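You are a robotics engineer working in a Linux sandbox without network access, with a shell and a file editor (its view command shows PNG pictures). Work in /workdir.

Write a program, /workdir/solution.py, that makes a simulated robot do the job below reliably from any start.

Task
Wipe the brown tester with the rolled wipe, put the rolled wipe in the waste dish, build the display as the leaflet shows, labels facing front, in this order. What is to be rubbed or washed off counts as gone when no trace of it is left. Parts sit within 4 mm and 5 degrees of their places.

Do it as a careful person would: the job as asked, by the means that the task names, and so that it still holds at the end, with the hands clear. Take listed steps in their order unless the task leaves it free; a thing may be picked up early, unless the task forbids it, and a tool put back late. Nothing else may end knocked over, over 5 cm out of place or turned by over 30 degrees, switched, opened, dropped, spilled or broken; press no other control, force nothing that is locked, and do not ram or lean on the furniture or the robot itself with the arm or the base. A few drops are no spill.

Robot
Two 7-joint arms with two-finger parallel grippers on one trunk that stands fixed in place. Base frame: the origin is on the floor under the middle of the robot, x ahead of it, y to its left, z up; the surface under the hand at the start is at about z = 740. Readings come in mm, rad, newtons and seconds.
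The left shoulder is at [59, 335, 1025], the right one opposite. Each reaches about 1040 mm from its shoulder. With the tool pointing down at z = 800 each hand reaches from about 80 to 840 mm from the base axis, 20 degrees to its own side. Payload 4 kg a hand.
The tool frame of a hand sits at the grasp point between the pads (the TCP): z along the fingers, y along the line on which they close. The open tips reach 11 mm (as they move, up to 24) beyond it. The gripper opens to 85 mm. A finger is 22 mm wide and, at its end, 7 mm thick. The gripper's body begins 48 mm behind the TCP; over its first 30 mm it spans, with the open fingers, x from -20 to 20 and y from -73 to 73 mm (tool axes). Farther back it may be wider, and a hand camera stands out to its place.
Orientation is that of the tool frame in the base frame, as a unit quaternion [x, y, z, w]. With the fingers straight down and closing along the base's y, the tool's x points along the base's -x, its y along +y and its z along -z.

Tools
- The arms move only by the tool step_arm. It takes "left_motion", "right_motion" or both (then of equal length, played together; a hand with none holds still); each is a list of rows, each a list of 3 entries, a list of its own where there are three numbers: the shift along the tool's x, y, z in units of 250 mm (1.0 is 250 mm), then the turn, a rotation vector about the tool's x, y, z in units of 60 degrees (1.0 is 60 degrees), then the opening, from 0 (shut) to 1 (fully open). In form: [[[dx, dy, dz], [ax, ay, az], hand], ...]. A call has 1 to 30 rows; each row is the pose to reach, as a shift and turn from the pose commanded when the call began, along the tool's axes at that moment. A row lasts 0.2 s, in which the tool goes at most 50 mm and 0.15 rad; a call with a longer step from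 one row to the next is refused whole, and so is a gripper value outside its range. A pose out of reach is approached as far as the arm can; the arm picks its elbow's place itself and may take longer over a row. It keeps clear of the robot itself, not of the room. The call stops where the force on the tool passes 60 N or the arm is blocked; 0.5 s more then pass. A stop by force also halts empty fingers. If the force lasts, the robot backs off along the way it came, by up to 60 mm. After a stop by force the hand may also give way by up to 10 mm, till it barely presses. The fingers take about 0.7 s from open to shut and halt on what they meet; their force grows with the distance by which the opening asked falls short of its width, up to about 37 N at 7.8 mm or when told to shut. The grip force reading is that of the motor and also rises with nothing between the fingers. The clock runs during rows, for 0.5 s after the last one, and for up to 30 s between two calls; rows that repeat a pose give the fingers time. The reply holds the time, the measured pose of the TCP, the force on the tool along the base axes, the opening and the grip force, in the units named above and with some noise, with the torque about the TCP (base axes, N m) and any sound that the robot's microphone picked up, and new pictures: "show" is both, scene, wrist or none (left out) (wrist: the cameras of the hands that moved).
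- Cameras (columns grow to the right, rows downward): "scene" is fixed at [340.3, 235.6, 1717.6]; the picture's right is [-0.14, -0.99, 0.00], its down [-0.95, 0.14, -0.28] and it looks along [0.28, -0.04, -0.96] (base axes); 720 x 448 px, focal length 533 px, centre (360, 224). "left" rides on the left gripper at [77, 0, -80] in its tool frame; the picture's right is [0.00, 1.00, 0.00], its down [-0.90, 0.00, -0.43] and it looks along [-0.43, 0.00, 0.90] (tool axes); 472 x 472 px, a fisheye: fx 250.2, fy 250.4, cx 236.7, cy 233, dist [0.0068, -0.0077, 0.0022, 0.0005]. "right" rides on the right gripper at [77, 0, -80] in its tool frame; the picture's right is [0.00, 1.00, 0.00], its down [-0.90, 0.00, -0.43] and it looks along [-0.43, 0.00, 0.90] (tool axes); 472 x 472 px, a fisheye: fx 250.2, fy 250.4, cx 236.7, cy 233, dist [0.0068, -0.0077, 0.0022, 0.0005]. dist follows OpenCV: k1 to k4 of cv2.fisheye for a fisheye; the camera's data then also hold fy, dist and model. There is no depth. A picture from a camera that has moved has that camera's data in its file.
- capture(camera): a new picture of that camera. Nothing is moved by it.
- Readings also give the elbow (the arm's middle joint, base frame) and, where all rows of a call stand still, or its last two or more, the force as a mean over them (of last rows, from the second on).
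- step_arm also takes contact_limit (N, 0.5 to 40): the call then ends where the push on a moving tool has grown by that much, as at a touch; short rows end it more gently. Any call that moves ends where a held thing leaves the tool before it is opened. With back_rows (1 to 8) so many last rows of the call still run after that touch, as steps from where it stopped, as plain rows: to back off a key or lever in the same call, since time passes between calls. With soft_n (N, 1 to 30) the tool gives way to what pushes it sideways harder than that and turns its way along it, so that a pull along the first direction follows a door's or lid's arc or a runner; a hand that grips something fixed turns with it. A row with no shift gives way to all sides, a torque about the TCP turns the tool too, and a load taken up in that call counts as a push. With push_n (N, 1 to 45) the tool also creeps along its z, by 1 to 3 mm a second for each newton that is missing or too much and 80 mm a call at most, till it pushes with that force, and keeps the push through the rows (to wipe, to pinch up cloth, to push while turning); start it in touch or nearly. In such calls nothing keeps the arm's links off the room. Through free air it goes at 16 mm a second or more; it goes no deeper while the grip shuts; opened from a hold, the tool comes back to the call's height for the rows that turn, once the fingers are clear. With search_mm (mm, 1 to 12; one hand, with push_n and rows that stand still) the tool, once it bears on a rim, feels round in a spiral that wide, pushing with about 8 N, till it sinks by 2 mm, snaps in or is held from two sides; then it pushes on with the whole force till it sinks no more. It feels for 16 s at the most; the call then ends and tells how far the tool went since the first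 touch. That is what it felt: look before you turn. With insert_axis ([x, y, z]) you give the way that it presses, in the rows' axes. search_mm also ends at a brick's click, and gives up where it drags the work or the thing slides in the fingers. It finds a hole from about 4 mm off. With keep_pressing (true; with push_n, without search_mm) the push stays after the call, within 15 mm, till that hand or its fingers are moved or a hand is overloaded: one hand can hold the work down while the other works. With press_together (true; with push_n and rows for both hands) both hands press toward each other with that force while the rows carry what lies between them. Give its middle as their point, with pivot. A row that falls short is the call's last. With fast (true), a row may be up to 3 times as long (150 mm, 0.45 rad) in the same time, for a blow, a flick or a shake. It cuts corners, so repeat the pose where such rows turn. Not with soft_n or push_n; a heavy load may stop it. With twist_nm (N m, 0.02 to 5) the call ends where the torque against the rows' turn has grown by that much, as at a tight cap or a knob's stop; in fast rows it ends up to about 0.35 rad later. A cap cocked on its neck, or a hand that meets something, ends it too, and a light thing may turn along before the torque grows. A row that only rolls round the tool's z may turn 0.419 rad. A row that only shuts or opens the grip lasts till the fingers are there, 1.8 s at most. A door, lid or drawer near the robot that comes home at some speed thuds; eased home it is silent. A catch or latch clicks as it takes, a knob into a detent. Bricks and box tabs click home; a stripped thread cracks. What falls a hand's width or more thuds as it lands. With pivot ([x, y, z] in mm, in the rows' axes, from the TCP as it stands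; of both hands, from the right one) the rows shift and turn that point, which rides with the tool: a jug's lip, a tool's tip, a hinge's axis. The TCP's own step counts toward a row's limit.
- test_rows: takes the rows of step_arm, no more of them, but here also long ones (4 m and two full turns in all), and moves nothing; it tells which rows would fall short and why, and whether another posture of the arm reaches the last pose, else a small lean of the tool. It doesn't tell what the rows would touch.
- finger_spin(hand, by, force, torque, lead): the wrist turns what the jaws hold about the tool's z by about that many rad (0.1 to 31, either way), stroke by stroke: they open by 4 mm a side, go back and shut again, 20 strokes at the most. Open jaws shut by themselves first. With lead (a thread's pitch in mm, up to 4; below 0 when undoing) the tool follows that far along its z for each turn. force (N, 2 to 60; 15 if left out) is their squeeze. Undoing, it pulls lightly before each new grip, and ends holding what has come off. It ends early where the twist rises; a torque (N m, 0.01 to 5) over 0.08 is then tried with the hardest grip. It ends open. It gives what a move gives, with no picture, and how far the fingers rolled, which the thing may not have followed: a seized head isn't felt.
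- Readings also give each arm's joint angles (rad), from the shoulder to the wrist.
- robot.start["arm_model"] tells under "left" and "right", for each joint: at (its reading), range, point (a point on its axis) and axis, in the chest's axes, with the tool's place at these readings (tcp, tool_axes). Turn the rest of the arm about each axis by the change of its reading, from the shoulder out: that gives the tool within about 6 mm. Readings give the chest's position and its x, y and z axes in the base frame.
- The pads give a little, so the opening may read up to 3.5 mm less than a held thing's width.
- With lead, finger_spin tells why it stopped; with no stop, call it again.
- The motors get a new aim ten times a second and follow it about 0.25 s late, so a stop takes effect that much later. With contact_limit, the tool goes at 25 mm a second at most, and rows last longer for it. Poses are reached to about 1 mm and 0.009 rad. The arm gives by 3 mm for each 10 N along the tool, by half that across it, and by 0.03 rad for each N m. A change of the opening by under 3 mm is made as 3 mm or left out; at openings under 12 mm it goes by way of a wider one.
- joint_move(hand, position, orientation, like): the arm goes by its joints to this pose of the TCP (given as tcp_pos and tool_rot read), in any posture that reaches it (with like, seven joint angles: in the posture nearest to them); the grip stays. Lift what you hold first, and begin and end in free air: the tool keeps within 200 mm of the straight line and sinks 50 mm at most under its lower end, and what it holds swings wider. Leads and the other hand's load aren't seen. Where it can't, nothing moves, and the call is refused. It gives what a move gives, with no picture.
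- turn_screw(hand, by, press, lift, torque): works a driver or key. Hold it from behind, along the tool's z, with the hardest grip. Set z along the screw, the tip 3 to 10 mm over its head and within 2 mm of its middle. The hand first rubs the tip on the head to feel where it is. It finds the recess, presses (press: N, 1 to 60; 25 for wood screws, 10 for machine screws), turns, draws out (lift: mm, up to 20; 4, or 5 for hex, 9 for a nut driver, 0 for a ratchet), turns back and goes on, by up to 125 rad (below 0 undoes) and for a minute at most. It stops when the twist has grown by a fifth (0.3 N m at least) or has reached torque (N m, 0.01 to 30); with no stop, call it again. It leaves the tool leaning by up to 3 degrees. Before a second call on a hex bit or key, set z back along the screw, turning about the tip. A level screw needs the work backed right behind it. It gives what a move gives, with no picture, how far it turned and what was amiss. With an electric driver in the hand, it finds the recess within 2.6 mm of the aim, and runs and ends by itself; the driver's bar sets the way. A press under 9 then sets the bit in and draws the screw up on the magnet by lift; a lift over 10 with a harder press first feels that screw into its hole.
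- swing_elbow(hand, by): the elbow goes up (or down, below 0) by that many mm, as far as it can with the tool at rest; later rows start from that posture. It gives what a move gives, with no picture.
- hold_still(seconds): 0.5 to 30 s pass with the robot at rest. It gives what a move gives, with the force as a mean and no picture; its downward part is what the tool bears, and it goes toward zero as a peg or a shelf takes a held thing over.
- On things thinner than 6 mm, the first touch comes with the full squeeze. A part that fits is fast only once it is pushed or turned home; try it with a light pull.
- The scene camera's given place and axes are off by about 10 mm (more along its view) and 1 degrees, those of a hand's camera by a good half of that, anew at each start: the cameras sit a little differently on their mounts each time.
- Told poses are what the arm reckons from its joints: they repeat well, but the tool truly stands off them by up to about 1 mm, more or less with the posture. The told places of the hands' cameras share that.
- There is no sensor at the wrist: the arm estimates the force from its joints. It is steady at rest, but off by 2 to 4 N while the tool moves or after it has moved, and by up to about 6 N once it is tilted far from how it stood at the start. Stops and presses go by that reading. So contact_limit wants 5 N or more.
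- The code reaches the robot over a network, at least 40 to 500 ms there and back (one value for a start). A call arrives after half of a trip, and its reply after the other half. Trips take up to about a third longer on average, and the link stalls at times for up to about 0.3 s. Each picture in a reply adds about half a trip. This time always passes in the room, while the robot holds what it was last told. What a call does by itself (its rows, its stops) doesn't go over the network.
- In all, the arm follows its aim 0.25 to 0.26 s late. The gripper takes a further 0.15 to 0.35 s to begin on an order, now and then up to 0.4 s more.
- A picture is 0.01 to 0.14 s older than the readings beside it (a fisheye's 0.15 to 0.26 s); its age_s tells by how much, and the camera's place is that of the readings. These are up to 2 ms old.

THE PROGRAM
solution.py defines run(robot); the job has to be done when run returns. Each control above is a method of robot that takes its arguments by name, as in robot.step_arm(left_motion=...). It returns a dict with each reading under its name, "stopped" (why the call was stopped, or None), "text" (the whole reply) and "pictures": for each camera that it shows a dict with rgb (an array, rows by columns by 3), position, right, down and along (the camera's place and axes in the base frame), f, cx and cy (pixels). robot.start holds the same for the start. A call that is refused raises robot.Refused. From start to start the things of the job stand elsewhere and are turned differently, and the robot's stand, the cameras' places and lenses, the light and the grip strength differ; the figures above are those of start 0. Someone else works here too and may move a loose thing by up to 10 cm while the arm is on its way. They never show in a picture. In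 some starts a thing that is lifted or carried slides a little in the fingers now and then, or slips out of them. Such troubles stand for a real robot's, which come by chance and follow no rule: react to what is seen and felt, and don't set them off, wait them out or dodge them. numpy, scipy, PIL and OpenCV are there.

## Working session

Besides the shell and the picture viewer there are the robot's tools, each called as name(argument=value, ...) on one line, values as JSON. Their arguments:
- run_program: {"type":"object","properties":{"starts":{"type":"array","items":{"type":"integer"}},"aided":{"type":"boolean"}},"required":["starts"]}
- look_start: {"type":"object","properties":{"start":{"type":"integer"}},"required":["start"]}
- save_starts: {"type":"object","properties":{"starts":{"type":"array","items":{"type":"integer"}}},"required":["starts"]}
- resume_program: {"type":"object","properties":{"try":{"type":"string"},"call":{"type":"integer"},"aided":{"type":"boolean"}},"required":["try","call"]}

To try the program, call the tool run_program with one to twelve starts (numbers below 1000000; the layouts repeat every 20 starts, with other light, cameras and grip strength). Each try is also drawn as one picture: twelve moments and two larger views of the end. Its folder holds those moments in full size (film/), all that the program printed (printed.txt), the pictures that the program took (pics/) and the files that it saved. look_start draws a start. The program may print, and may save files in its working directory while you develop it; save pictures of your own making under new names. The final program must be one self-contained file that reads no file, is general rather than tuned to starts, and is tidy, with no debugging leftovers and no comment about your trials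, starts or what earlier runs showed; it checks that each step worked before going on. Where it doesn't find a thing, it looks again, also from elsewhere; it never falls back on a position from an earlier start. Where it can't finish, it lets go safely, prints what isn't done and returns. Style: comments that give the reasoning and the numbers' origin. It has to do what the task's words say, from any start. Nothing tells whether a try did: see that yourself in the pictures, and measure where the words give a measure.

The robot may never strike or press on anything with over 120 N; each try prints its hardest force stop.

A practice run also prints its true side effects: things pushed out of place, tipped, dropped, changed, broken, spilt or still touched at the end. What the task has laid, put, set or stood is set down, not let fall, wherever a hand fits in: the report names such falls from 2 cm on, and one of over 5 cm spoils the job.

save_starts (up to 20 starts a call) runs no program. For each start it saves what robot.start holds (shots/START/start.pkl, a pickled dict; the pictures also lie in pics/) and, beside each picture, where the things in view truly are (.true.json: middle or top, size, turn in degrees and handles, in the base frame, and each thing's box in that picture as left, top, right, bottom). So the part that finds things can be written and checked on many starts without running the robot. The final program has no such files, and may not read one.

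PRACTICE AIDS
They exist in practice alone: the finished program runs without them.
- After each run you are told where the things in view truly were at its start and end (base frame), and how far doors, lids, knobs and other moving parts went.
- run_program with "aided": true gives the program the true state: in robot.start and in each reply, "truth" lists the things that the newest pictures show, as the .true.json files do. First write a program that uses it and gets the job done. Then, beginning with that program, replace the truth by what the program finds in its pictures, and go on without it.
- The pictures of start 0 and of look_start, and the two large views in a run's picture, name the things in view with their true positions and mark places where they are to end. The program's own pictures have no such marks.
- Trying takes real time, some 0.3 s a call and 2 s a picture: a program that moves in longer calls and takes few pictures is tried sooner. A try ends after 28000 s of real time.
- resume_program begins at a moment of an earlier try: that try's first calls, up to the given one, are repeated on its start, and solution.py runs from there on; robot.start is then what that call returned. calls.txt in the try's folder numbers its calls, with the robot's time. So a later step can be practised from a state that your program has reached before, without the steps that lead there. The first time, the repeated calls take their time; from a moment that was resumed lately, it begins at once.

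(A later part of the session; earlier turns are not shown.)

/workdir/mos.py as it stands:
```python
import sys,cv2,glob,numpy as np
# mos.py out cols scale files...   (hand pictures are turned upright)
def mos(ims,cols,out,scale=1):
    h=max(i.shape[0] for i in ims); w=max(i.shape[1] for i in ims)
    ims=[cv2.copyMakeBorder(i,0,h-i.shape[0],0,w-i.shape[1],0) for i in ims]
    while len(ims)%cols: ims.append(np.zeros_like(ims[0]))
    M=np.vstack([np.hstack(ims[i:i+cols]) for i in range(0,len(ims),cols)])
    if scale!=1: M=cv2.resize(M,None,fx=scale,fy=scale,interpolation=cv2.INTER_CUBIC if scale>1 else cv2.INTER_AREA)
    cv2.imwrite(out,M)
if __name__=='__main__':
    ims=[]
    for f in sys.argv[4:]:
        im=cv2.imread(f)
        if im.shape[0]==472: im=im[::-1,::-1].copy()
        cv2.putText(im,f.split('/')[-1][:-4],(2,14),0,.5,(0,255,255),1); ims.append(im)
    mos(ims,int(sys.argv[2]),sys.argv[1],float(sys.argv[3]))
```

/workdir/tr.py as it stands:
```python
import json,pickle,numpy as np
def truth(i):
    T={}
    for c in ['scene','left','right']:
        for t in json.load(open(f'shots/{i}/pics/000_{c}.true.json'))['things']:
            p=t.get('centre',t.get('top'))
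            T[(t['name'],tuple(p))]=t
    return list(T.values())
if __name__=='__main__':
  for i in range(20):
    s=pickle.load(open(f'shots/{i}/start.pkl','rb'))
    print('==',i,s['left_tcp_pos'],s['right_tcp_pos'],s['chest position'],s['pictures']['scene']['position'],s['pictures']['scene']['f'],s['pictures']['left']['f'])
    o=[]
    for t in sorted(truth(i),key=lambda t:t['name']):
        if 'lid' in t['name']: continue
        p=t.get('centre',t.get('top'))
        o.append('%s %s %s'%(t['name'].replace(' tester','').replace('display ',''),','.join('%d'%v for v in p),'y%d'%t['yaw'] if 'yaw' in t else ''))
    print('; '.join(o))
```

```bash
cd /workdir; cat src/d_motion.py; cat dev.py
```

```text
# ---------------------------------------------------------------------------
# Motion. Link lengths, shoulders and joint limits are those of arm_model.
# ---------------------------------------------------------------------------

UPPER_ARM, FOREARM, HAND_LENGTH = 420.8, 314.4, 309.5
FULL_STRETCH = UPPER_ARM + FOREARM - 6
JOINT_LIMITS = np.array([3.054, 2.199, 3.054, 2.53, 3.054, 2.042, 3.054])
CAMERA_AT = np.array([77.0, 0, -80])
DOWN = np.diag([1.0, -1, -1])  # fingers down, camera on the +x side
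TABLE, TRAY = 740, 748  # the tray and the parts' board are 8 mm thick


class Trouble(Exception):
    """A step went wrong in a way that another try may mend."""


class Thing:
    """Something on the table. `spread` is how freely it stands (see Fit)."""

    def __init__(self, name, shape, pose, spread):
        self.name, self.shape, self.pose, self.spread = name, shape, pose, spread


class Arm:
    """One arm. All poses are in a frame common to both: as told, plus `bias`."""

    def __init__(self, name, readings):
        self.name, self.side = name, 1 if name == "left" else -1
        self.shoulder = np.array([60, 335.4 * self.side, 1024.7])
        self.bias = np.zeros(3)
        self.load = self.hold = None  # the thing in the fingers, and its pose in tool axes
        self.read(readings)
        self.aim, self.opening = self.pose, 85

    def read(self, reply):
        def own(reading):
            return np.array(reply[f"{self.name}_{reading}"], float)

        self.pose = Pose(own("tcp_pos") + self.bias, Rotation.from_quat(own("tool_rot")).as_matrix())
        self.joints, self.force, self.gap = own("joint angles"), own("ft_force"), own("opening")
        if self.load:
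            self.load.pose = self.pose * self.hold

    def bulk(self):
        """Points on the hand and on its load, in tool axes."""
        points = [skin_points(hand_boxes(max(self.opening, self.gap * bool(self.load)))), skin_points(WRIST_BOXES, 25)]
        if self.load:
            points.append(self.hold.at(skin_points(self.load.shape.boxes)))
        return np.concatenate(points)

    def outward(self, point):
        return unit((point - self.shoulder) * FLAT)

    def leaning(self, point, camera_turn, lean):
        """Fingers down at a point, with the wrist leaning back toward the shoulder."""
        outward = self.outward(point)
        return turn(np.cross(outward, Z), lean) @ turn(Z, azimuth(outward) + camera_turn) @ DOWN

    def stretch(self, pose):
        return np.linalg.norm(pose.p - HAND_LENGTH * pose.R[:, 2] - self.shoulder)

    def within_reach(self, pose):
        """The pose, leaned back about its TCP as far as the arm's length asks."""
        for _ in range(30):
            excess = self.stretch(pose) - FULL_STRETCH
            if excess < 0.3:
                break
            pose = pose.turned(turn(unit(np.cross(self.shoulder - pose.p, pose.R[:, 2])), excess / 5.4))
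        return pose

    def postures(self, poses, flipped=False, swivel=33):
        """Joint angles for each pose. The robot holds its elbow about 33 degrees outward."""
        R = np.array([pose.R for pose in poses])
        reach = np.array([pose.p for pose in poses]) - HAND_LENGTH * R[:, :, 2] - self.shoulder
        length, ahead = np.linalg.norm(reach, axis=1, keepdims=True), unit(reach)
        up = unit(Z - ahead[:, 2:] * ahead)
        out = np.cos(np.radians(swivel)) * up + self.side * np.sin(np.radians(swivel)) * np.cross(up, ahead)
        cosine = np.minimum((UPPER_ARM ** 2 - FOREARM ** 2 + length ** 2) / (2 * length * UPPER_ARM), 0.9999)
        upper = cosine * ahead + np.sqrt(1 - cosine ** 2) * out
        fore = unit(reach - UPPER_ARM * upper)
        hinge = unit(np.cross(upper, fore))

        def euler(M, sign):
            return [np.arctan2(sign * M[:, 1, 2], sign * M[:, 0, 2]), sign * np.arccos(np.clip(M[:, 2, 2], -1, 1)),
                    np.arctan2(sign * M[:, 2, 1], -sign * M[:, 2, 0])]

        shoulder = euler(np.stack([np.cross(hinge, upper), hinge, upper], 2), 1)
        wrist = euler(np.stack([np.cross(hinge, fore), hinge, fore], 1) @ R * (-1, -1, 1), -1 if flipped else 1)
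        angles = np.stack([*shoulder, np.arccos((upper * fore).sum(1)), *wrist], 1)
        return angles * ((-1, 1, 1, 1, 1, 1, 1) if self.side > 0 else (1, 1, -1, 1, -1, 1, -1))

    def strain(self, poses, flipped=False):
        """0 for an easy pose, growing toward the joints' ends, infinite beyond them."""
        angles = self.postures(poses, flipped)
        room = np.column_stack([JOINT_LIMITS[3:] - np.abs(angles[:, 3:]), np.abs(angles[:, 5])])
        stretch = np.array([self.stretch(pose) for pose in poses])
        cost = (np.maximum(1 - room / (0.3, 0.8, 0.3, 0.8, 0.5), 0) ** 2).sum(1)
        cost += np.maximum(1 - (FULL_STRETCH - stretch) / 30, 0) ** 2
        return np.where((room > (0.05, 0.25, 0.05, 0.25, 0.15)).all(1) & (stretch < FULL_STRETCH + 0.5), cost, np.inf)


def straight(start, end, step=25, angle=0.14):
    """Rows from one pose to another; a row may go 50 mm and 0.15 rad at most."""
    d = start.offset(end)
    count = int(max(np.linalg.norm(d[:3]) / step, np.linalg.norm(d[3:]) / angle)) + 1
    return [start.toward(end, (k + 1) / count) for k in range(count)]


def chain(poses, step=25):
    return [row for a, b in zip(poses, poses[1:]) for row in straight(a, b, step)]


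def lean_and_yaw(R):
    """Splits an orientation into the lean from straight down and the turn about the fingers."""
    lean = unit(np.cross(R[:, 2], Z)) * np.arccos(np.clip(-R[2, 2], -1, 1))
    return lean, azimuth((spin(lean).T @ R)[:, 0])


def routes(arm, start, goal):
    """Ways from start to goal, shortest first: up, perhaps back toward the robot, across, down."""
    (lean_a, yaw_a), (lean_b, yaw_b) = lean_and_yaw(start.R), lean_and_yaw(goal.R)
    # The last joint can't pass the place where the camera faces the shoulder.
    roll = np.degrees(arm.postures([goal])[0, 6] - arm.postures([start])[0, 6]) * arm.side
    plans = [[start.p, start.p, goal.p, goal.p]]
    for height in max(start.p[2], goal.p[2]) + np.array([0, 35, 70, 110, 150, 200]):
        a, b = start.p * FLAT + height * Z, goal.p * FLAT + height * Z
        for back_a, back_b in ((0, 0), (70, 0), (0, 70), (70, 70), (160, 160)):
            plans.append([start.p, a - back_a * X, b - back_b * X, goal.p])
    for first, a, b, last in sorted(plans, key=lambda plan: np.linalg.norm(np.diff(plan, axis=0), axis=1).sum()):
        sweep = roll * ROLL_SIGN[arm.side] + wrap(yaw_b - yaw_a - roll * ROLL_SIGN[arm.side])
        count = int(max(np.linalg.norm(b - a) / 25, (abs(sweep) + np.degrees(np.linalg.norm(lean_b - lean_a))) / 8)) + 1
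        across = [Pose(a + (b - a) * k, spin(lean_a + (lean_b - lean_a) * k) @ turn(Z, yaw_a + sweep * k) @ DOWN)
                  for k in np.linspace(0, 1, count + 1)]
        rows = [start, *straight(start, across[0]), *across[1:], *straight(across[-1], goal)]
        yield chain([arm.within_reach(row) for row in rows], 45)


ROLL_SIGN = {1: -1, -1: -1}


class Mover:
    """Moves the arms among the things that are known so far."""

    def __init__(self, robot):
        self.robot = robot
        self.left, self.right = self.arms = Arm("left", robot.start), Arm("right", robot.start)
        self.things = {}
        # The table with its trays, and the leaflet, which leans away from x = 835 on.
        self.room = [box((460, 1300), 1000, (0, TABLE)), box((830, 900), 1000, (0, 790)),
                     box((890, 1300), 1000, (0, 950))]

    def other(self, arm):
        return self.right if arm is self.left else self.left

    def solids(self, arm=None, skip=()):
        """The things, and the hand other than `arm`, as solids."""
        found = [(thing.pose, thing.shape.boxes) for thing in self.things.values() if thing not in skip]
        if arm:
            other = self.other(arm)
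            found.append((other.pose, hand_boxes(other.gap) + WRIST_BOXES))
        return found

    def gaps(self, arm, poses, skip=()):
        return clearance(poses, arm.bulk(), [(Pose(), self.room), *self.solids(arm, [arm.load, *skip])])

    def call(self, control, **arguments):
        reply = getattr(self.robot, control)(**arguments)
        for arm in self.arms:
            arm.read(reply)
        return reply

    def play(self, paths, **options):
        """Plays rows of poses, one list for each arm. Returns whether a touch ended them."""
        count = max(map(len, paths.values()))
        paths = {arm: path + path[-1:] * (count - len(path)) for arm, path in paths.items()}
        done = 0
        while done < count:
            offsets = {arm: np.array([arm.aim.offset(row) for row in path[done:done + 30]])
                       for arm, path in paths.items()}
            # A call's turn is kept under half a circle, where a rotation vector would flip.
            size = min(np.cumprod(np.linalg.norm(d[:, 3:], axis=1) < 2.9).sum() for d in offsets.values())
            motions = {f"{arm.name}_motion": [[(d[:3] / 250).tolist(), (d[3:] / np.radians(60)).tolist(),
                                               float(arm.opening / 85)] for d in rows[:size]]
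                       for arm, rows in offsets.items()}
            reply = self.call("step_arm", **motions, **options)
            done += size
            for arm, path in paths.items():
                arm.aim = path[done - 1]
                short = np.abs(arm.aim.offset(arm.pose)) > (8, 8, 8, 0.1, 0.1, 0.1)
                if reply["stopped"] or short.any():
                    arm.aim = arm.pose
                if short.any() and not reply["stopped"] and not options:
                    raise Trouble(f"the {arm.name} arm fell short of its aim")
            if reply["stopped"]:
                if "as was asked" in reply["stopped"]:
                    return True
                raise Trouble(reply["stopped"])
        return False

    def move(self, arm, pose, step=25, **options):
        return self.play({arm: straight(arm.aim, pose, step) + [pose]}, **options)

    def set_opening(self, arm, opening):
        arm.opening = opening
        self.play({arm: [arm.aim]})

    def settle(self, arm, pose, step=25):
        """Goes to a pose and works off the mm or so by which the arm misses it."""
        for _ in range(4):
            self.move(arm, pose, step)
            arm.aim = arm.pose
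            miss = np.linalg.norm(arm.pose.at([0, 0, 100]) - pose.at([0, 0, 100]))
            if max(miss, np.linalg.norm(arm.pose.p - pose.p)) < 0.4:
                break

    def route(self, arm, goal):
        """The shortest way that keeps 25 mm from everything, or else the roomiest."""
        ends = self.gaps(arm, [arm.aim, goal])
        best, least = None, np.inf
        for rows in routes(arm, arm.aim, goal):
            strain = arm.strain(rows)
            if np.isinf(strain[np.isfinite(strain).argmax():]).any():
                continue
            gaps = self.gaps(arm, rows)
            from_ends = np.linalg.norm([[row.p - end.p for end in (arm.aim, goal)] for row in rows], axis=2)
            wanted = np.minimum((ends + 0.12 * from_ends).min(1), 25)
            lack = np.maximum(wanted - gaps, 0) / np.maximum(wanted, 4)
            cost = lack.max() + 0.1 * lack.sum()
            if lack.max() < 0.65 and cost < least:
                best, least = rows, cost
            if least < 0.1:
                break
        if best is None:
            raise Trouble(f"the {arm.name} arm has no free way to {goal.p.round()}")
        return best

    def travel(self, arm, goal):
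        self.play({arm: self.route(arm, goal) + [goal]})

    def park(self, arm):
        """Out of the other arm's way, high over the table's front corner."""
        point = np.array([400, 480 * arm.side, 1020.0])
        if np.linalg.norm(arm.aim.p - point) > 30:
            self.travel(arm, Pose(point, arm.leaning(point, 60 * arm.side, 0)))
import sys,pickle,json,glob,time
src=''.join(open(f).read() for f in sorted(glob.glob('/workdir/src/[a-d]_*.py')))
exec(src)
from mos import mos
from geo import gam
np.set_printoptions(precision=2,suppress=True,linewidth=170)
def load(path,opening=85):
    mounts={'left':Pose(),'right':Pose()}; V=[]
    for p in pickle.load(open(path,'rb')):
        t=Pose(*p['tcp']); v=View(p['cam'],p,[(t,hand_boxes(p.get('opening',opening)))],mounts); v.tag=p['tag']; v.tcp=t; V.append(v)
    return V,mounts
def draw(v,items,scale=2,solids=(),crop=None):
    im=cv2.resize(gam(np.ascontiguousarray(v.lens['rgb'][...,::-1])),None,fx=scale,fy=scale,interpolation=cv2.INTER_CUBIC); al=[]
    for sh,pose in items:
        P=pose.at(sh.outline(pose.local(v.camera.p))[0]); ok=v.sees(P,[*solids,(pose,sh.hiders)])
        for u,o in zip(v.project(P),ok):
            if o: cv2.circle(im,tuple(int(a) for a in ((u+.5)*scale-.5)*16),int(16*.8),(255,0,255) ,-1,cv2.LINE_AA,4); al.append(u)
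    if crop:
        c=((np.min(al,0)+np.max(al,0))/2*scale).astype(int) if al else np.array([236*scale]*2); im=cv2.copyMakeBorder(im,crop,crop,crop,crop,0)[c[1]:c[1]+2*crop,c[0]:c[0]+2*crop]
    return np.ascontiguousarray(im[::-1,::-1])
import re
BY={1:120,2:20,3:20,4:20,5:220,6:20,7:20,8:20,9:120,10:120}
def refine_shape(build,P,free,groups,spread,windows=(4,3,2,1.5,1,1,1),verbose=True,reg=.05):
    # groups: list of [pose, views, solids]
    P=dict(P)
    for window in windows:
        sh=build(P); alt=[build({**P,k:P[k]+1e-3}) for k in free]; H=np.eye(len(free))*reg; g=np.zeros(len(free)); sup=[]
        for G in groups:
            f=Fit(sh,G[0],G[1],spread,G[2],windows=(window,window)); pose=f.pose; sup.append(f.support); G[3:]=[pose]
            if spread[0]>5: G[0]=pose
            Js=[];Jp=[];o=[];c=[]
            for v in G[1]:
                eye=pose.local(v.camera.p); pts=sh.outline(eye)[0]; seen=v.sees(pose.at(pts),[*G[2],(pose,sh.hiders)])
                if not seen.any(): continue
                off,cr,sl=measure(sh,pose,v,G[2],window)
                D=[]
                for a in alt:
                    q=a.outline(eye)[0]; D.append((q-pts)[seen]/1e-3 if q.shape==pts.shape else 0*pts[seen])
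                D=np.array(D); D[np.abs(D)>20]=0
                Js.append(np.einsum('kni,ni->nk',D,sl[:,:3])); Jp.append(sl); o.append(off); c.append(cr)
            if not o: continue
            Js,Jp,o,c=map(np.concatenate,(Js,Jp,o,c)); w=c/(1+(2*o/window)**2)/window**2
            A=Jp.T@(Jp*w[:,None])+np.diag(np.r_[spread[:3],np.radians(spread[3:])]**-2.); B=Jp.T@(Js*w[:,None])
            H+=Js.T@(Js*w[:,None])-B.T@np.linalg.solve(A,B); g+=Js.T@(w*o)
        d=np.linalg.solve(H,g)
        for k,x in zip(free,d): P[k]+=float(np.clip(x,-3,3))
        if verbose: print(window,'support %.3f'%np.mean(sup),'step %.2f'%np.abs(d).max())
    print({k:round(P[k],2) for k in free}); print('sd',np.sqrt(np.diag(np.linalg.inv(H))))
    return P
from tr import truth
BY[1]=170
def calibrated(i,run='016'):
    V,M=load(f'runs/{run}_start{i}/pics.pkl'); f=f'v/mount{run}_{i}.pkl'
    import os
    if not os.path.exists(f):
        pickle.dump({h:(lambda m:(m[0].p,m[0].R,m[1].p))(calibrate([v for v in V if v.hand==h],standing(625,BY[i%20],740,-90))) for h in M},open(f,'wb'))
    for h,m in pickle.load(open(f,'rb')).items():
        M[h]=Pose(*m[:2])
        for v in V:
            if v.hand==h: v.told=v.told+(np.array([625,BY[i%20],740])-m[2])
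    return V
def things(i):
    o={}
    for t in truth(i):
        if 'centre' not in t or 'lid' in t['name']: continue
        n=t['name'].split()[-1 if 'tester' not in t['name'] and 'header' not in t['name'] else 0]
        if n=='wipe':
            c=np.array(t['own_corners']); o[n]=standing(*t['centre'][:2],748,azimuth(c[1]+c[2]-c[0]-c[3])); continue
        if n in o: n+='2'
        o[n]=standing(*t['centre'][:2],t['foot_top_z'][0],t['yaw'])
    return o
def rect(v,pose,xr,zr,res=4,plane='xz',at=0):
    a=np.arange(xr[0],xr[1],1/res)[None,:,None]; b=np.arange(zr[1],zr[0],-1/res)[:,None,None]
    P={'xz':a*X+b*Z+at*Y,'xy':a*X+b*Y+at*Z,'yz':a*Y+b*Z+at*X}[plane]
    return gam(cv2.remap(np.ascontiguousarray(v.lens['rgb'][...,::-1]),v.project(pose.at(P)).astype(np.float32),None,cv2.INTER_CUBIC))
from geo import grid
```

```bash
cd /workdir; cat exp_wipe.py; cat tr.py mos.py; cat fake.py
```

```text
AL=30
PZ=[-5,0,5,15,25,45,63,75,85,120]; PA=[27,28,29.3,29.5,28.7,25.7,23.5,25,27.3,27.3]
def support(th,z):
    a=np.interp(z,PZ,PA); b=a*.58; t=np.radians(th)
    return (abs(b*np.cos(t))**1.6+abs(a*np.sin(t))**1.6)**(1/1.6)
def wiper(n,e,al=AL):
    c,s=np.cos(np.radians(al)),np.sin(np.radians(al)); R=frame(c*e-s*n,c*n+s*e)
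    return R,R@np.array([-11,0,24.])          # leading fingertip corner
def run(robot):
    b=Rb(robot)
    try: go(b,robot)
    finally: b.save()
def go(b,robot):
    V={4789:0,3424:1,5473:2,3354:3,5049:4,5505:5,3347:6,4761:7}[round(robot.start['left_tcp_pos'][0]*10)]
    lid,dl,passes,d,deep=[(0,0,12,1,.2),(0,0,10,0,.2),(4,1.5,8,.5,.2),(8,1.5,6,.5,.3),(16,1.5,10,1.5,.2),(8,-1,8,0,0),(16,0,8,1,.3),(12,4,10,1,0)][V]
    psi=45; S=np.array([510,110,740.]); H=116
    Rt=down(psi+180); Rs=down(psi,80)@rot(Z,180)
    b.jm('left',[450,400,1000],down(90,-30))
    b.jm('right',[528,-33,940],down(-90)); b.move('right',[528,-33,748+H],step=20,op=75,hold=2); print(b.grip('right',0))
    b.play({'right':b.through('right',[([528,-33,930],None),(S+Z*190,Rt),(S+Z*(H+10),Rt)],30)}); b.move('right',S+Z*H,step=5,hold=1); b.grip('right',85)
    b.play({'right':b.through('right',[(S+Z*230,Rt),([350,-330,1020],Rt)])})
    R,c=wiper(-Z,-Y); P=np.array([497,-146,755.])-c
    b.jm('left',[480,150,1050],R); b.move('left',P-R[:,2]*120,op=38); b.move('left',P,step=30,hold=1); t0=b.last['time']; print('wipe',b.grip('left',0))
    Rl,cl=wiper(-Z,rot(Z,psi)@-X); wait=S+[70,170,200]
    b.play({'left':b.through('left',[(P-R[:,2]*130,R),([480,0,960],R),(wait,Rl)])})
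    if lid:
        G=S+Z*72
        b.jm('right',G-Rs[:,2]*60+Z*170,Rs,np.array([.32,1.1,-.7,2.2,0.17,-1.3,.6])); b.move('right',G-Rs[:,2]*60); b.move('right',G,step=20,hold=1); print('side',b.grip('right',0))
        u=Rl[:,1]; top=S+Z*(117+dl)-cl
        P=b.through('left',[(top+Z*40,Rl),(top+Z*12,Rl),(top+Z*2,Rl)],35)
        for k in range(lid): P+=[(top+u*20*(-1)**k-Z*1.5,Rl)]*2
        r=b.play({'left':P+[(top,Rl)]*2}); print('lid',r['left_ft_force'],r['right_ft_force'],r['left_opening']); b.snap('right')
        b.play({'left':b.through('left',[(top+Z*40,Rl),(wait,Rl)])}); b.snap('right')
        b.grip('right',85); b.move('right',G-Rs[:,2]*60); b.move('right',G-Rs[:,2]*40+Z*160)
    T=rot(Z,psi-90)@rot(X,50); a=T@Z; n0=T@-Y; T=T@rot(Z,-15); n=T@-Y; e=T@X
    Rt=down(psi)@rot(Z,180)
    b.jm('right',S+Z*220,Rt,np.array([.5,1.03,-.74,.99,.63,1.32,-.33])); b.move('right',S+Z*H,step=20,hold=2); print('top',b.grip('right',0),b.last['right_joint angles'])
    foot=np.array([540,130,800.])
    def holder(th): return foot+a*H,rot(a,th)@frame(-n,-a)
    Rw,cw=wiper(n,e)
    def tip(th,z,off): return foot+a*z-n*(support(th,z)+off)-cw,Rw
    b.play({'right':b.through('right',[(S+Z*(H+70),None),holder(0)]),'left':b.through('left',[(wait+[30,30,0],None),tip(0,50,110)])}); print(b.last['right_joint angles'])
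    L=[];Hh=[]
    def add(th,z,off): L.append(tip(th,z,off)); Hh.append(holder(th))
    add(0,50,70); add(0,50,35); add(0,50,10)
    for th in [0,90,180,270]:
        wide=th%180==0; hi=100 if wide else 86
        zs=[0,0,32,64,hi,hi]
        if th: 
            for t in np.linspace(th-90,th,5)[1:]: add(t,4,d+1.5)
        else: add(0,4,d+2)
        for k in range(passes):
            for z in (zs[2:] if k%2==0 else zs[-3::-1]): add(th,z,d-(deep*k*(116-z)/116 if wide else 0))
            if k==0 and not wide:
                for j in range(passes//3):
                    for t in [15,30,10,-10,-30,-15,0]: add(th+t,86,d)
    add(270,10,20); add(270,10,50)
    print('rows',len(L)); t1=b.last['time']
    r=b.play({'left':L,'right':Hh}); print('rub time',b.last['time']-t1,r['left_opening'],r['right_opening'],r['right_joint angles'])
    R,c=wiper(-Z,rot(Z,24)@-Y); P=np.array([591,452,760.])-c
    b.play({'left':b.through('left',[(b.cmd['left'][0]+Z*70,None),(P+Z*170,R)])+[(P+Z*z,R) for z in (125,80,45,20,0)]}); b.grip('left',35); b.move('left',P+Z*170); print('cloth time',b.last['time']-t0); b.snap('left')
    C=foot+a*55; b.open['left']=85; Rv=frame(e,n)@rot(Y,25.4); b.move('left',C-n*140-Rv@np.array([77,0,-80])-e*20,Rv)
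    for k in range(7):
        b.move('right',*holder(270-45*k)); b.snap('left')
    b.move('left',wait+[0,150,50]); b.play({'right':b.through('right',[(S+Z*(H+70),Rt),(S+Z*(H+10),Rt)])}); b.snap('right'); b.move('right',S+Z*H,step=5,hold=1); b.grip('right',85); b.move('right',S+Z*170); b.snap('right')
import json,pickle,numpy as np
def truth(i):
    T={}
    for c in ['scene','left','right']:
        for t in json.load(open(f'shots/{i}/pics/000_{c}.true.json'))['things']:
            p=t.get('centre',t.get('top'))
            T[(t['name'],tuple(p))]=t
    return list(T.values())
if __name__=='__main__':
  for i in range(20):
    s=pickle.load(open(f'shots/{i}/start.pkl','rb'))
    print('==',i,s['left_tcp_pos'],s['right_tcp_pos'],s['chest position'],s['pictures']['scene']['position'],s['pictures']['scene']['f'],s['pictures']['left']['f'])
    o=[]
    for t in sorted(truth(i),key=lambda t:t['name']):
        if 'lid' in t['name']: continue
        p=t.get('centre',t.get('top'))
        o.append('%s %s %s'%(t['name'].replace(' tester','').replace('display ',''),','.join('%d'%v for v in p),'y%d'%t['yaw'] if 'yaw' in t else ''))
    print('; '.join(o))
import sys,cv2,glob,numpy as np
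# mos.py out cols scale files...   (hand pictures are turned upright)
def mos(ims,cols,out,scale=1):
    h=max(i.shape[0] for i in ims); w=max(i.shape[1] for i in ims)
    ims=[cv2.copyMakeBorder(i,0,h-i.shape[0],0,w-i.shape[1],0) for i in ims]
    while len(ims)%cols: ims.append(np.zeros_like(ims[0]))
    M=np.vstack([np.hstack(ims[i:i+cols]) for i in range(0,len(ims),cols)])
    if scale!=1: M=cv2.resize(M,None,fx=scale,fy=scale,interpolation=cv2.INTER_CUBIC if scale>1 else cv2.INTER_AREA)
    cv2.imwrite(out,M)
if __name__=='__main__':
    ims=[]
    for f in sys.argv[4:]:
        im=cv2.imread(f)
        if im.shape[0]==472: im=im[::-1,::-1].copy()
        cv2.putText(im,f.split('/')[-1][:-4],(2,14),0,.5,(0,255,255),1); ims.append(im)
    mos(ims,int(sys.argv[2]),sys.argv[1],float(sys.argv[3]))
# dry run: checks row limits only
import numpy as np,pickle,sys
from scipy.spatial.transform import Rotation as Rot
import kin
class Fake:
    class Refused(Exception): pass
    def __init__(s,i):
        s.start=pickle.load(open(f'shots/{i}/start.pkl','rb')); s.st=dict(s.start); s.st['stopped']=None; s.st['text']=''
    def step_arm(s,**k):
        for h in('left','right'):
            m=k.get(h+'_motion')
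            if not m: continue
            assert len(m)<=30
            p0=np.array(s.st[h+'_tcp_pos']); R0=Rot.from_quat(s.st[h+'_tool_rot']); pp,RR=p0,R0
            for r in m:
                p=p0+R0.apply(np.array(r[0])*250); R=R0*Rot.from_rotvec(np.array(r[1])*np.pi/3); w=(RR.inv()*R).as_rotvec()
                roll=np.hypot(w[0],w[1])<1e-3 and np.linalg.norm(p-pp)<.01
                if np.linalg.norm(p-pp)>50 or np.linalg.norm(w)>(.419 if roll else .15): print('ROW too long',h,np.linalg.norm(p-pp),w)
                if kin.postures(h,p,R.as_matrix()) is None: print('reach',h,p)
                pp,RR=p,R
            s.st[h+'_tcp_pos']=pp; s.st[h+'_tool_rot']=RR.as_quat()
        s.st['time']+=len(m or k.get('left_motion'))*.2+.7
        return dict(s.st)
    def joint_move(s,hand,position,orientation,like):
        s.st[hand+'_tcp_pos']=position; s.st[hand+'_tool_rot']=orientation; s.st[hand+'_joint angles']=like; s.st['time']+=4; return dict(s.st)
    def capture(s,camera): return dict(s.st)
if __name__=='__main__':
    import solution
    for i in sys.argv[1:]: solution.run(Fake(int(i)))
```

```bash
cd /workdir; cat t10.py t11.py; cat solution.py | tail -80; grep -rh -o -E "stopped[^|]{0,200}" runs/015_start40/*.txt | sort | uniq -c | sort -rn | head -20; ls runs/015_start40 runs/016_start1
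```

```text
from dev import *
k=np.array([1,1,1,57.3,57.3,57.3])
K=dict(header=(HEADER,'left',2,[4,4,.3,4,.1,2],['header']),rail=(RAIL,'left',2,[4,4,.3,1,.1,2],['rail']),cheek=(CHEEK,'left',5,[4,4,.3,1,.1,4],['cheek','cheek2']),dish=(DISH,'left',4,[4,4,.1,.1,.1,4],['dish']),
 tall=(TALL,'right',15,[3,3,.3,.1,.1,10],['pink','teal','orange']),short=(SHORT,'right',10,[3,3,.3,.1,.1,10],['grey','brown']),wipe=(WIPE,'right',5,[4,4,.1,.1,.1,5],['wipe']))
for n in sys.argv[1:]:
  sh,h,st,sp,names=K[n]
  for i in range(1,11):
    V=[v for v in calibrated(i) if v.hand==h and v.tag=='survey']; T=things(i); t=time.time()
    c=search(sh,V,(650,430 if h=='left' else -180,748),(190,260),np.arange(0,360 if n=='cheek' else 180,st),8); t1=time.time()-t; o=[]
    for g,s in c:
        f=Fit(sh,g,V,sp); e=min((T[m].offset(f.pose)*k for m in names if m in T),key=lambda e:np.hypot(*e[:2])); ok=np.hypot(*e[:2])<8
        if ok:
            m=min([m for m in names if m in T],key=lambda m:np.linalg.norm(T[m].p-f.pose.p)); o.append('*%.2f/%.2f(%.1f,%.1f,%.1f)'%(s,f.support,e[0],e[1],wrap(f.pose.yaw-T[m].yaw,360 if n=='cheek' else 180)))
        else: o.append('%.2f/%.2f'%(s,f.support))
    print(n,i,'%.1f %.1f'%(t1,time.time()-t),' '.join(o[:6]))
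from dev import *
import colorsys
SH=dict(pink=TALL,teal=TALL,orange=TALL,grey=SHORT,brown=SHORT)
MARK=dict(pink=(1,(74,78,82),(-21,-17,17,21),(91,94)),teal=(0,(79,81,83),(-21,-17,17,21),(91,94)),orange=(2,(55,58,61),(-6,0,6),(44,46)),grey=(1,(66,68,70),(-19,-15,15,19),(78,82)),brown=(2,(38,40,42),(-18,0,18),(52,55)))
R={n:{0:[],1:[]} for n in SH}; I={n:[] for n in SH}
for i in range(1,11):
    V=[v for v in calibrated(i) if v.hand=='right']; T=things(i)
    for n,sh in SH.items():
        sol=[(T[m],SH[m].boxes) for m in SH if m!=n]; pose=Fit(sh,T[n],V[:6],[3,3,.3,.05,.05,5],sol).pose
        c=[skin_colour(sh,pose,v,(100,105,110) if sh is TALL else (112,114),range(0,360,20),sol) for v in V[:6]]
        col=sum(a*w for a,w in c)/sum(w for a,w in c); I[n].append(colorsys.rgb_to_hsv(*col)[0]*360 if sh is TALL else col.mean()/np.mean([np.median(v.image[50:250,100:370]) for v in V[:6]]))
        ch,zs,an,ref=MARK[n]
        for side in(0,1):
            for v in V:
                a=np.array(an)+(270,90)[side]; m,w=skin_colour(sh,pose,v,zs,a,sol); r,w2=skin_colour(sh,pose,v,ref,a,sol)
                if min(w,w2)>.2: R[n][side].append((np.log(m[ch]/r[ch]),min(w,w2)))
for n in SH:
    print(n,'id',np.round([min(I[n]),max(I[n])],2))
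    for s in(0,1):
        a=np.array(R[n][s]).reshape(-1,2); print('  side',s,len(a),np.percentile(a[:,0],[0,10,50,90,100]) if len(a) else '', np.percentile(a[a[:,1]>.35,0],[0,50,100]) if (a[:,1]>.35).any() else '',(a[:,1]>.35).sum())
    a=np.asarray(q)*SIGNS[h]
    R3=Rot.from_euler('ZYZ',a[:3]).as_matrix(); R4=R3@Rot.from_euler('y',a[3]).as_matrix(); R=R4@Rot.from_euler('ZYZ',a[4:]).as_matrix()
    E=SHOULDER[h]+UPPER*R3[:,2]; W=E+FORE*R4[:,2]
    return W+HAND*R[:,2],R@np.diag([-1,-1,1.]),E,W
import cv2,pickle
def rot(ax,deg): return Rot.from_rotvec(np.radians(deg)*np.asarray(ax,float)).as_matrix()
X,Y,Z=np.eye(3)
def down(yaw=0,pitch=0): return rot(Z,yaw)@rot(Y,-pitch)@np.diag([-1.,1,-1])
def frame(x,z): return np.stack([x,np.cross(z,x),z],1)
class Rb:
    def __init__(s,robot):
        s.r=robot; s.last=dict(robot.start); s.pics=[]
        s.open={h:(0 if s.last[h+"_grip_force"]>10 else min(85,s.last[h+"_opening"])) for h in SIGNS}
        s.cmd={h:s.pose(h) for h in SIGNS}
    def pose(s,h): return np.array(s.last[h+'_tcp_pos'],float),Rot.from_quat(s.last[h+'_tool_rot']).as_matrix()
    def upd(s,r): s.last.update({k:v for k,v in r.items() if k!='pictures'}); return r
    def line(s,a,b,step=45):
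        w=Rot.from_matrix(a[1].T@b[1]).as_rotvec(); roll=np.hypot(w[0],w[1])<1e-3 and np.linalg.norm(b[0]-a[0])<1e-3
        n=int(max(1,np.ceil(np.linalg.norm(b[0]-a[0])/step),np.ceil(np.linalg.norm(w)/(.4 if roll else .145))))
        return [(a[0]+(b[0]-a[0])*k/n,a[1]@Rot.from_rotvec(w*k/n).as_matrix()) for k in range(1,n+1)]
    def through(s,h,way,step=45):
        o=[];a=s.cmd[h]
        for b in way:
            b=(a[0] if b[0] is None else np.array(b[0],float),a[1] if b[1] is None else b[1]); o+=s.line(a,b,step); a=b
        return o
    def play(s,paths,**kw):
        n=max(map(len,paths.values())); paths={h:p+[p[-1]]*(n-len(p)) for h,p in paths.items()}
        for i in range(0,n,30):
            a={}
            for h,P in paths.items():
                p0,R0=s.cmd[h]; a[h+'_motion']=[[list(R0.T@(p-p0)/250),list(Rot.from_matrix(R0.T@R).as_rotvec()/np.radians(60)),s.open[h]/85] for p,R in P[i:i+30]]
            r=s.upd(s.r.step_arm(**a,**kw))
            for h,P in paths.items():
                s.cmd[h]=P[i:i+30][-1]
                if r['stopped'] or 'out of reach' in r['text']: s.cmd[h]=s.pose(h); print('!',h,r['text'].split('\n')[-1][:100] if r['stopped'] else [l[:150] for l in r['text'].split('\n') if 'reach' in l])
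            if r['stopped']: break
        return r
    def move(s,h,p=None,R=None,op=None,step=45,hold=0,**kw):
        if op is not None: s.open[h]=op
        P=s.through(h,[(p,R)],step); return s.play({h:P+P[-1:]*hold},**kw)
    def snap(s,c,tag=''):
        r=s.r.capture(camera=c); p=dict(r['pictures'][c]); p['tag']=tag; p['cam']=c
        if c!='scene': p['tcp']=s.pose(c)
        s.pics.append(p); return p
    def save(s): pickle.dump(s.pics,open('pics.pkl','wb'))
    def jm(s,h,p,R,q=None,depth=0):
        q0=np.array(s.last[h+'_joint angles']); p=np.array(p,float)
        if q is None: q,c=best_posture(h,p,R,q0)
        try:
            r=s.upd(s.r.joint_move(hand=h,position=[float(v) for v in p],orientation=[float(v) for v in Rot.from_matrix(R).as_quat()],like=[float(v) for v in q]))
        except s.r.Refused:
            if depth>1: raise
            qm=(q+q0)/2; pm,Rm=forward(h,qm)[:2]; print('split',pm.round()); s.jm(h,pm,Rm,qm,depth+1); return s.jm(h,p,R,q,depth+1)
        s.cmd[h]=(p,R); return r
    def grip(s,h,mm):
        r=s.move(h,op=mm); return r[h+'_opening']
def unit(v): return v/np.linalg.norm(v)
def leaning(h,p,yaw,deg):
    n=unit((np.asarray(p,float)-SHOULDER[h])*[1,1,0]); return rot(np.cross(n,Z),deg)@down(yaw)
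def view(h,target,dist,R):
    return np.asarray(target,float)-dist*(R@unit(np.array([-.2,0,1.])))-R@[77,0,-80],R
def run(robot):
    b=Rb(robot)
    try: go(b,robot)
    finally: b.save()
def go(b,robot):
    T={t['name']:t for t in robot.start['truth']}; B=np.array(T['display base']['centre'] if 'display base' in T else [625,95,763.])
    def look(h,p,R,tag):
        q,c=best_posture(h,p,R,np.array(b.last[h+'_joint angles']))
        if c>20: print('skip',h,tag,np.round(p),c); return
        b.jm(h,p,R); b.upd(robot.hold_still(seconds=.5)); b.snap(h,tag)
    b.jm('left',[480,600,1020],down(-90))
    for h,s in (('right',-1),('left',1)):
        y0={'right':-160,'left':430}[h]
        for x,y,yaw,ln in [(520,y0+s*190,-90*s,0),(570,y0+s*20,-90*s,5),(540,y0-s*160,-90*s,10),(600,y0-s*30,180,5),(560,y0-s*100,90*s,10),(450,y0+s*40,90*s,20)]:
            p=np.array([x,y,1000.]); look(h,p,leaning(h,p,yaw,ln),'survey')
        az=np.degrees(np.arctan2(B[1]-SHOULDER[h][1],B[0]-SHOULDER[h][0]))
        for d,ln,dist in [(100*s,22,285),(0,20,275),(-100*s,18,275)]:
            look(h,*view(h,B,dist,leaning(h,B,az+180+d,ln)),'base')
        b.jm(h,[420,s*480,1020],down(-90*s))
      7 stopped in row 4 (left hand): the force on the tool changed by as much as was asked; the commanded p
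      5 stopped in row 5 (left hand): the force on the tool changed by as much as was asked; the commanded p
      4 stopped in row 3 (left hand): the force on the tool changed by as much as was asked; the commanded p
      3 stopped in row 6 (left hand): the force on the tool changed by as much as was asked; the commanded p
      1 stopped in row 7 (left hand): the force on the tool changed by as much as was asked; the commanded p
runs/015_start40:
calls.txt
film
film.png
pics
pics.pkl
printed.txt
solution.py

runs/016_start1:
calls.txt
film
film.png
pics
pics.pkl
printed.txt
solution.py
```

View /workdir/start0/pics/000_scene.png

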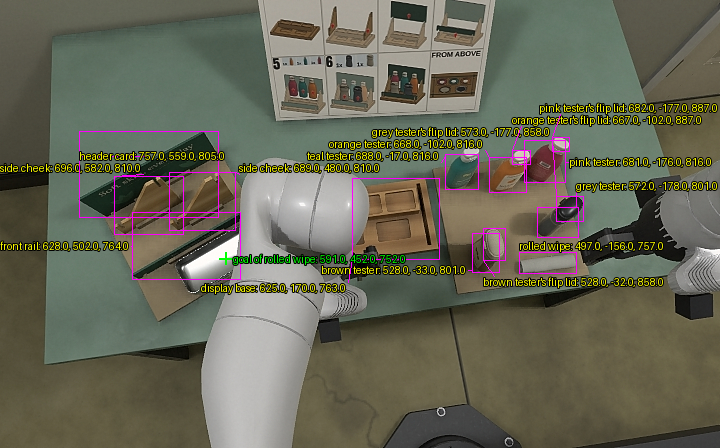

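```bash
cd /workdir; sed -n '/^def run/,$p' runs/015_start40/solution.py; head -c 5000 runs/015_start40/printed.txt; grep -m1 -o -E "stopped in row.{0,400}" runs/015_start40/*.txt; grep -rh -o -E ".{0,100}left the tool.{0,300}" runs/*/*.txt | head -3
```

```text
def run(robot):
    b=Rb(robot)
    try: go(b,robot)
    finally: b.save()
def go(b,robot):
    L='left'; u=rot(Z,-66)@X; v=rot(Z,-66)@Y; B=np.array([625,170,0.])
    def exact(p,R):
        b.move(L,p,R,hold=1); q,Q=b.pose(L); e=Rot.from_matrix(R@Q.T).as_rotvec(); print('  err',(q-p).round(1),(e*1000).round(1))
    def pick(p,R):
        b.open[L]=24; b.move(L); b.jm(L,p+Z*130-X*30,R); b.snap(L); b.move(L,p+Z*40); b.snap(L); b.move(L,p,step=20,hold=1); r=b.move(L,op=0); print('grip',r['left_opening'],r['left_ft_force'],(b.pose(L)[0]-p).round(1))
        b.move(L,p-R[:,2]*30,step=15); b.snap(L); b.move(L,p+Z*150-X*40,step=35)
    def probe(p,R,offs,depth):
        for o in offs:
            q=p+np.array([o[0],o[1],0.]); exact(q+Z*(depth+4),R)
            r=b.move(L,q-Z*6,step=6,contact_limit=8); print(' off',o,'z',(b.pose(L)[0]-q).round(1),r['left_ft_force'],[l for l in r['text'].split('\n') if 'sound' in l or 'hear' in l])
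            if o!=offs[-1]: b.move(L,q+Z*(depth+4),R,step=15)
        r=b.move(L,b.pose(L)[0]-Z*12,step=2,contact_limit=22); print(' push',(b.pose(L)[0]-q).round(1),r['left_ft_force'],r['text'][-200:]); b.snap('right')
        b.move(L,b.pose(L)[0]+Z*3); b.move(L,op=24); b.move(L,p+Z*90); b.snap(L); b.snap('right')
    b.jm('right',[500,-60,960],down(55,25))
    for c,s in [([689,480],-1),([696,582],1)]:
        pick(np.array(c+[748+98.])+u*20,down(114)); p=B+[20,108*s,748+98]; b.move(L,p+Z*150,down(180)); b.move(L,p+Z*45); b.snap('right'); b.snap(L)
        probe(p,down(180),[(0,2),(0,-2),(0,3.5),(2,0),(-2,0),(3.5,0),(0,0)] if s<0 else [(0,0)],14)
    R=rot(u,4)@down(-66); pick(np.array([757,559,748.])-R[:,2]*112,R); p=B+[54,0,748+95+112]; b.move(L,p+Z*70,down(-90)); b.snap('right'); b.snap(L)
    probe(p,down(-90),[(0,2),(0,-2),(2,0),(-2,0),(3.5,0),(0,0)],32)
    b.move(L,[560,400,1050]); pick(np.array([628,502,748+38.]),down(-66)); p=B+[-52,0,748+23+38]; b.move(L,p+Z*190-X*60,down(-90)); b.move(L,p+Z*60); b.snap('right'); b.snap(L)
    probe(p,down(-90),[(0,2),(0,-2),(2,0),(-2,0),(3.5,0),(0,0)],24)
    b.move(L,[450,400,1000]); 
    for p,R in [([500,170,900],down(0,35)),([540,170,1000],down(0,0)),([600,-20,960],down(80,30))]: b.jm('right',p,R); b.snap('right')
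grip 5.9 [3.1, 1.0, 1.4] [ 0.1 -0.  -0.5]
  err [0.3 0.  0.2] [-2. -2. -0.]
! left stopped in row 3 (left hand): the force on the tool changed by as much as was asked; the commanded p
 off (0, 2) z [ 0.5 -0.2 12.4] [-0.1, -1.0, 0.7] []
  err [-0.6  0.3 -1.4] [-2. -2. -0.]
! left stopped in row 3 (left hand): the force on the tool changed by as much as was asked; the commanded p
 off (0, -2) z [-0.1  0.2 12.3] [0.5, -1.0, 1.4] []
  err [-0.4  0.  -0.6] [ 6.  4. -0.]
! left stopped in row 3 (left hand): the force on the tool changed by as much as was asked; the commanded p
 off (0, 3.5) z [-0.1 -0.3 12.3] [0.6, -0.9, 0.5] []
  err [-0.6  0.6 -0.2] [-4.  0.  2.]
! left stopped in row 4 (left hand): the force on the tool changed by as much as was asked; the commanded p
 off (2, 0) z [-0.2  0.5  0.3] [-0.6, -0.6, 1.2] []
  err [-0.3 -0.1  0. ] [ 4. -2.  2.]
! left stopped in row 3 (left hand): the force on the tool changed by as much as was asked; the commanded p
 off (-2, 0) z [-0.2  0.4 10.7] [0.1, -0.4, -0.5] []
  err [-0.3 -0.3 -0.3] [ 4. -2.  2.]
! left stopped in row 4 (left hand): the force on the tool changed by as much as was asked; the commanded p
 off (3.5, 0) z [0.  0.1 1.2] [-0.6, -0.3, 1.8] []
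  err [-0.2 -0.2 -0.4] [-6.  0. -8.]
! left stopped in row 4 (left hand): the force on the tool changed by as much as was asked; the commanded p
 off (0, 0) z [0.1 0.1 8.3] [0.4, -1.0, -0.7] []
 push [3.3 0.3 3.4] [3.7, -1.0, 7.5] lbow: [198.0, -290.0, 1420.0]
left joints allow a turn about the tool's z of: [3.84, -2.967]
chest position: [-0.2, -0.0, 1024.7]
chest axes: [[1.0, 0.0, 0.0001], [0.0, 1.0, 0.0], [-0.0001, 0.0, 1.0]]
grip 5.9 [0.5, 1.1, 0.4] [-0.3  0.1 -0.1]
  err [-0.2  0.5 -0.3] [ 4. -0.  4.]
! left stopped in row 4 (left hand): the force on the tool changed by as much as was asked; the commanded p
 off (0, 0) z [0.  0.6 0.9] [-0.2, 2.2, 1.8] []
 push [0.5 0.1 0.8] [-3.7, 1.3, 18.9] 98.0, -290.0, 1420.0]
left joints allow a turn about the tool's z of: [3.665, -3.491]
chest position: [-0.6, -0.1, 1024.7]
chest axes: [[1.0, 0.0, 0.0005], [0.0, 1.0, 0.0002], [-0.0005, -0.0002, 1.0]]
grip 3.8 [2.7, 1.2, 0.4] [0.8 0.5 0.3]
  err [-0.4  0.  -1.2] [ 0.  -2.8 -1.4]
! left stopped in row 5 (left hand): the force on the tool changed by as much as was asked; the commanded p
 off (0, 2) z [ 0.4 -0.5 21.8] [-1.6, -0.7, -0.7] []
  err [-0.4  0.2  0.2] [-1.4  1.4  5.7]
! left stopped in row 5 (left hand): the force on the tool changed by as much as was asked; the commanded p
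 off (0, -2) z [-0.5  0.3 18.5] [1.0, -0.5, 0.9] []
  err [-0.1  0.8 -0.5] [-14.1  -2.8   2.8]
! left stopped in row 6 (left hand): the force on the tool changed by as much as was asked; the commanded p
 off (2, 0) z [-0.3  0.5 11.2] [-0.4, -1.1, 3.6] []
  err [ 0.2  0.  -0.3] [14.1  2.8  5.7]
! left stopped in row 6 (left hand): the force on the tool changed by as much as was asked; the commanded p
 off (-2, 0) z [ 0.3 -0.7 16.2] [1.2, -0.3, 0.2] []
  err [0.1 0.6 0.2] [-1.4 -4.2 -1.4]
! left stopped in row 7 (left hand): the force on the tool changed by as much as was asked; the commanded p
 off (3.5, 0) z [-0.4  0.8 12.1] [-2.0, -0.8, 1.4] []
  err [ 0.4  0.8 -0.6] [14.1 -2.8  2.8]
! left stopped in row 6 (left hand): the force on the tool changed by as much as was asked; the commanded p
 off (0, 0) z [ 0.8  0.4 16.3] [2.1, -1.4, -1.1] []
 push [ 0.7  0.2 13.5] [-1.3, -0.6, 12.1] 98.0, -289.0, 1420.0]
left joints allow a turn about the tool's z of: [5.236, -1.222]
chest position: [-0.4, -0.1, 1024.7]
chest axes: [[1.0, 0.0, 0.0003], [0.0, 1.0, 0.0001], [-0.0003, -0.0001, 1.0]]
grip 3.8 [-1.5, -1.9, -0.2] [ 0.2 -0.1 -0.3]
  err [ 0.3 -0.2  0.9] [ 7.1  1.4 -1.4]
! left stopped in row 5 (left hand): the force on the tool changed by as much as was asked; the commanded p
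 off (0, 2) z [-0.1 -0.4 14.3] [0.3, 1.0, 0.4] []
  err [0.2 0.8 0.3] [-4.2  7.1  0. ]
! left stopped in row 5 (left hand): the force on the tool changed by as much as was asked; the commanded p
 off (0, -2) z [ 0.6  1.1 14. ] [1.5, -2.1, 3.6] []
  err [-0.1  0.  -0.3] [11.3 -2.8  0. ]
! left stopped in row 4 (left hand): the force on the tool changed by as much as was asked; the commanded p
 off (2, 0) z [-1.   0.2 16.3] [-0.6, 1.3, -0.7] []
  err [ 0.7 -0.7  0. ] [1.4 1.4 5.7]
! left stopped in row 5 (left hand): the force on the tool changed by as much as was asked; the commanded p
 off (-2, 0) z [ 0.8 -0.1 13.3] [-0.8, -2.3, 2.6] []
  err [-0.9 -0.5 -0.4] [ 0.  -2.8 -5.7]
! left stopped in row 4 (left hand): the force on the tool changed by as much as was asked; the commanded p
 off (3.5, 0) z [-1.   0.2 13. ] [-0.9, -0.8, 2.3] []
  err [ 1.1 -1.1 -0.5] [2.8 2.8 7.1]
! left stopped in row 4 (left hand): the force on the tool changed by as much as was asked; the commanded p
 off (0, 0) z [ 0.7  0.1 13.1] [0.0, 1.0, 3.3] []
 push [ 1.   0.1 12.7] [-4.9, 4.9, 21.2] elbow: [198.1, -288.9, 1419.8]
left joints allow a turn about the tool's z of: [5.76, -1.92]
chest position: [-runs/015_start40/printed.txt:stopped in row 3 (left hand): the force on the tool changed by as much as was asked; the commanded p
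! right stopped in row 4 (right hand): the held thing left the tool; the commanded pose is now the measured 
```

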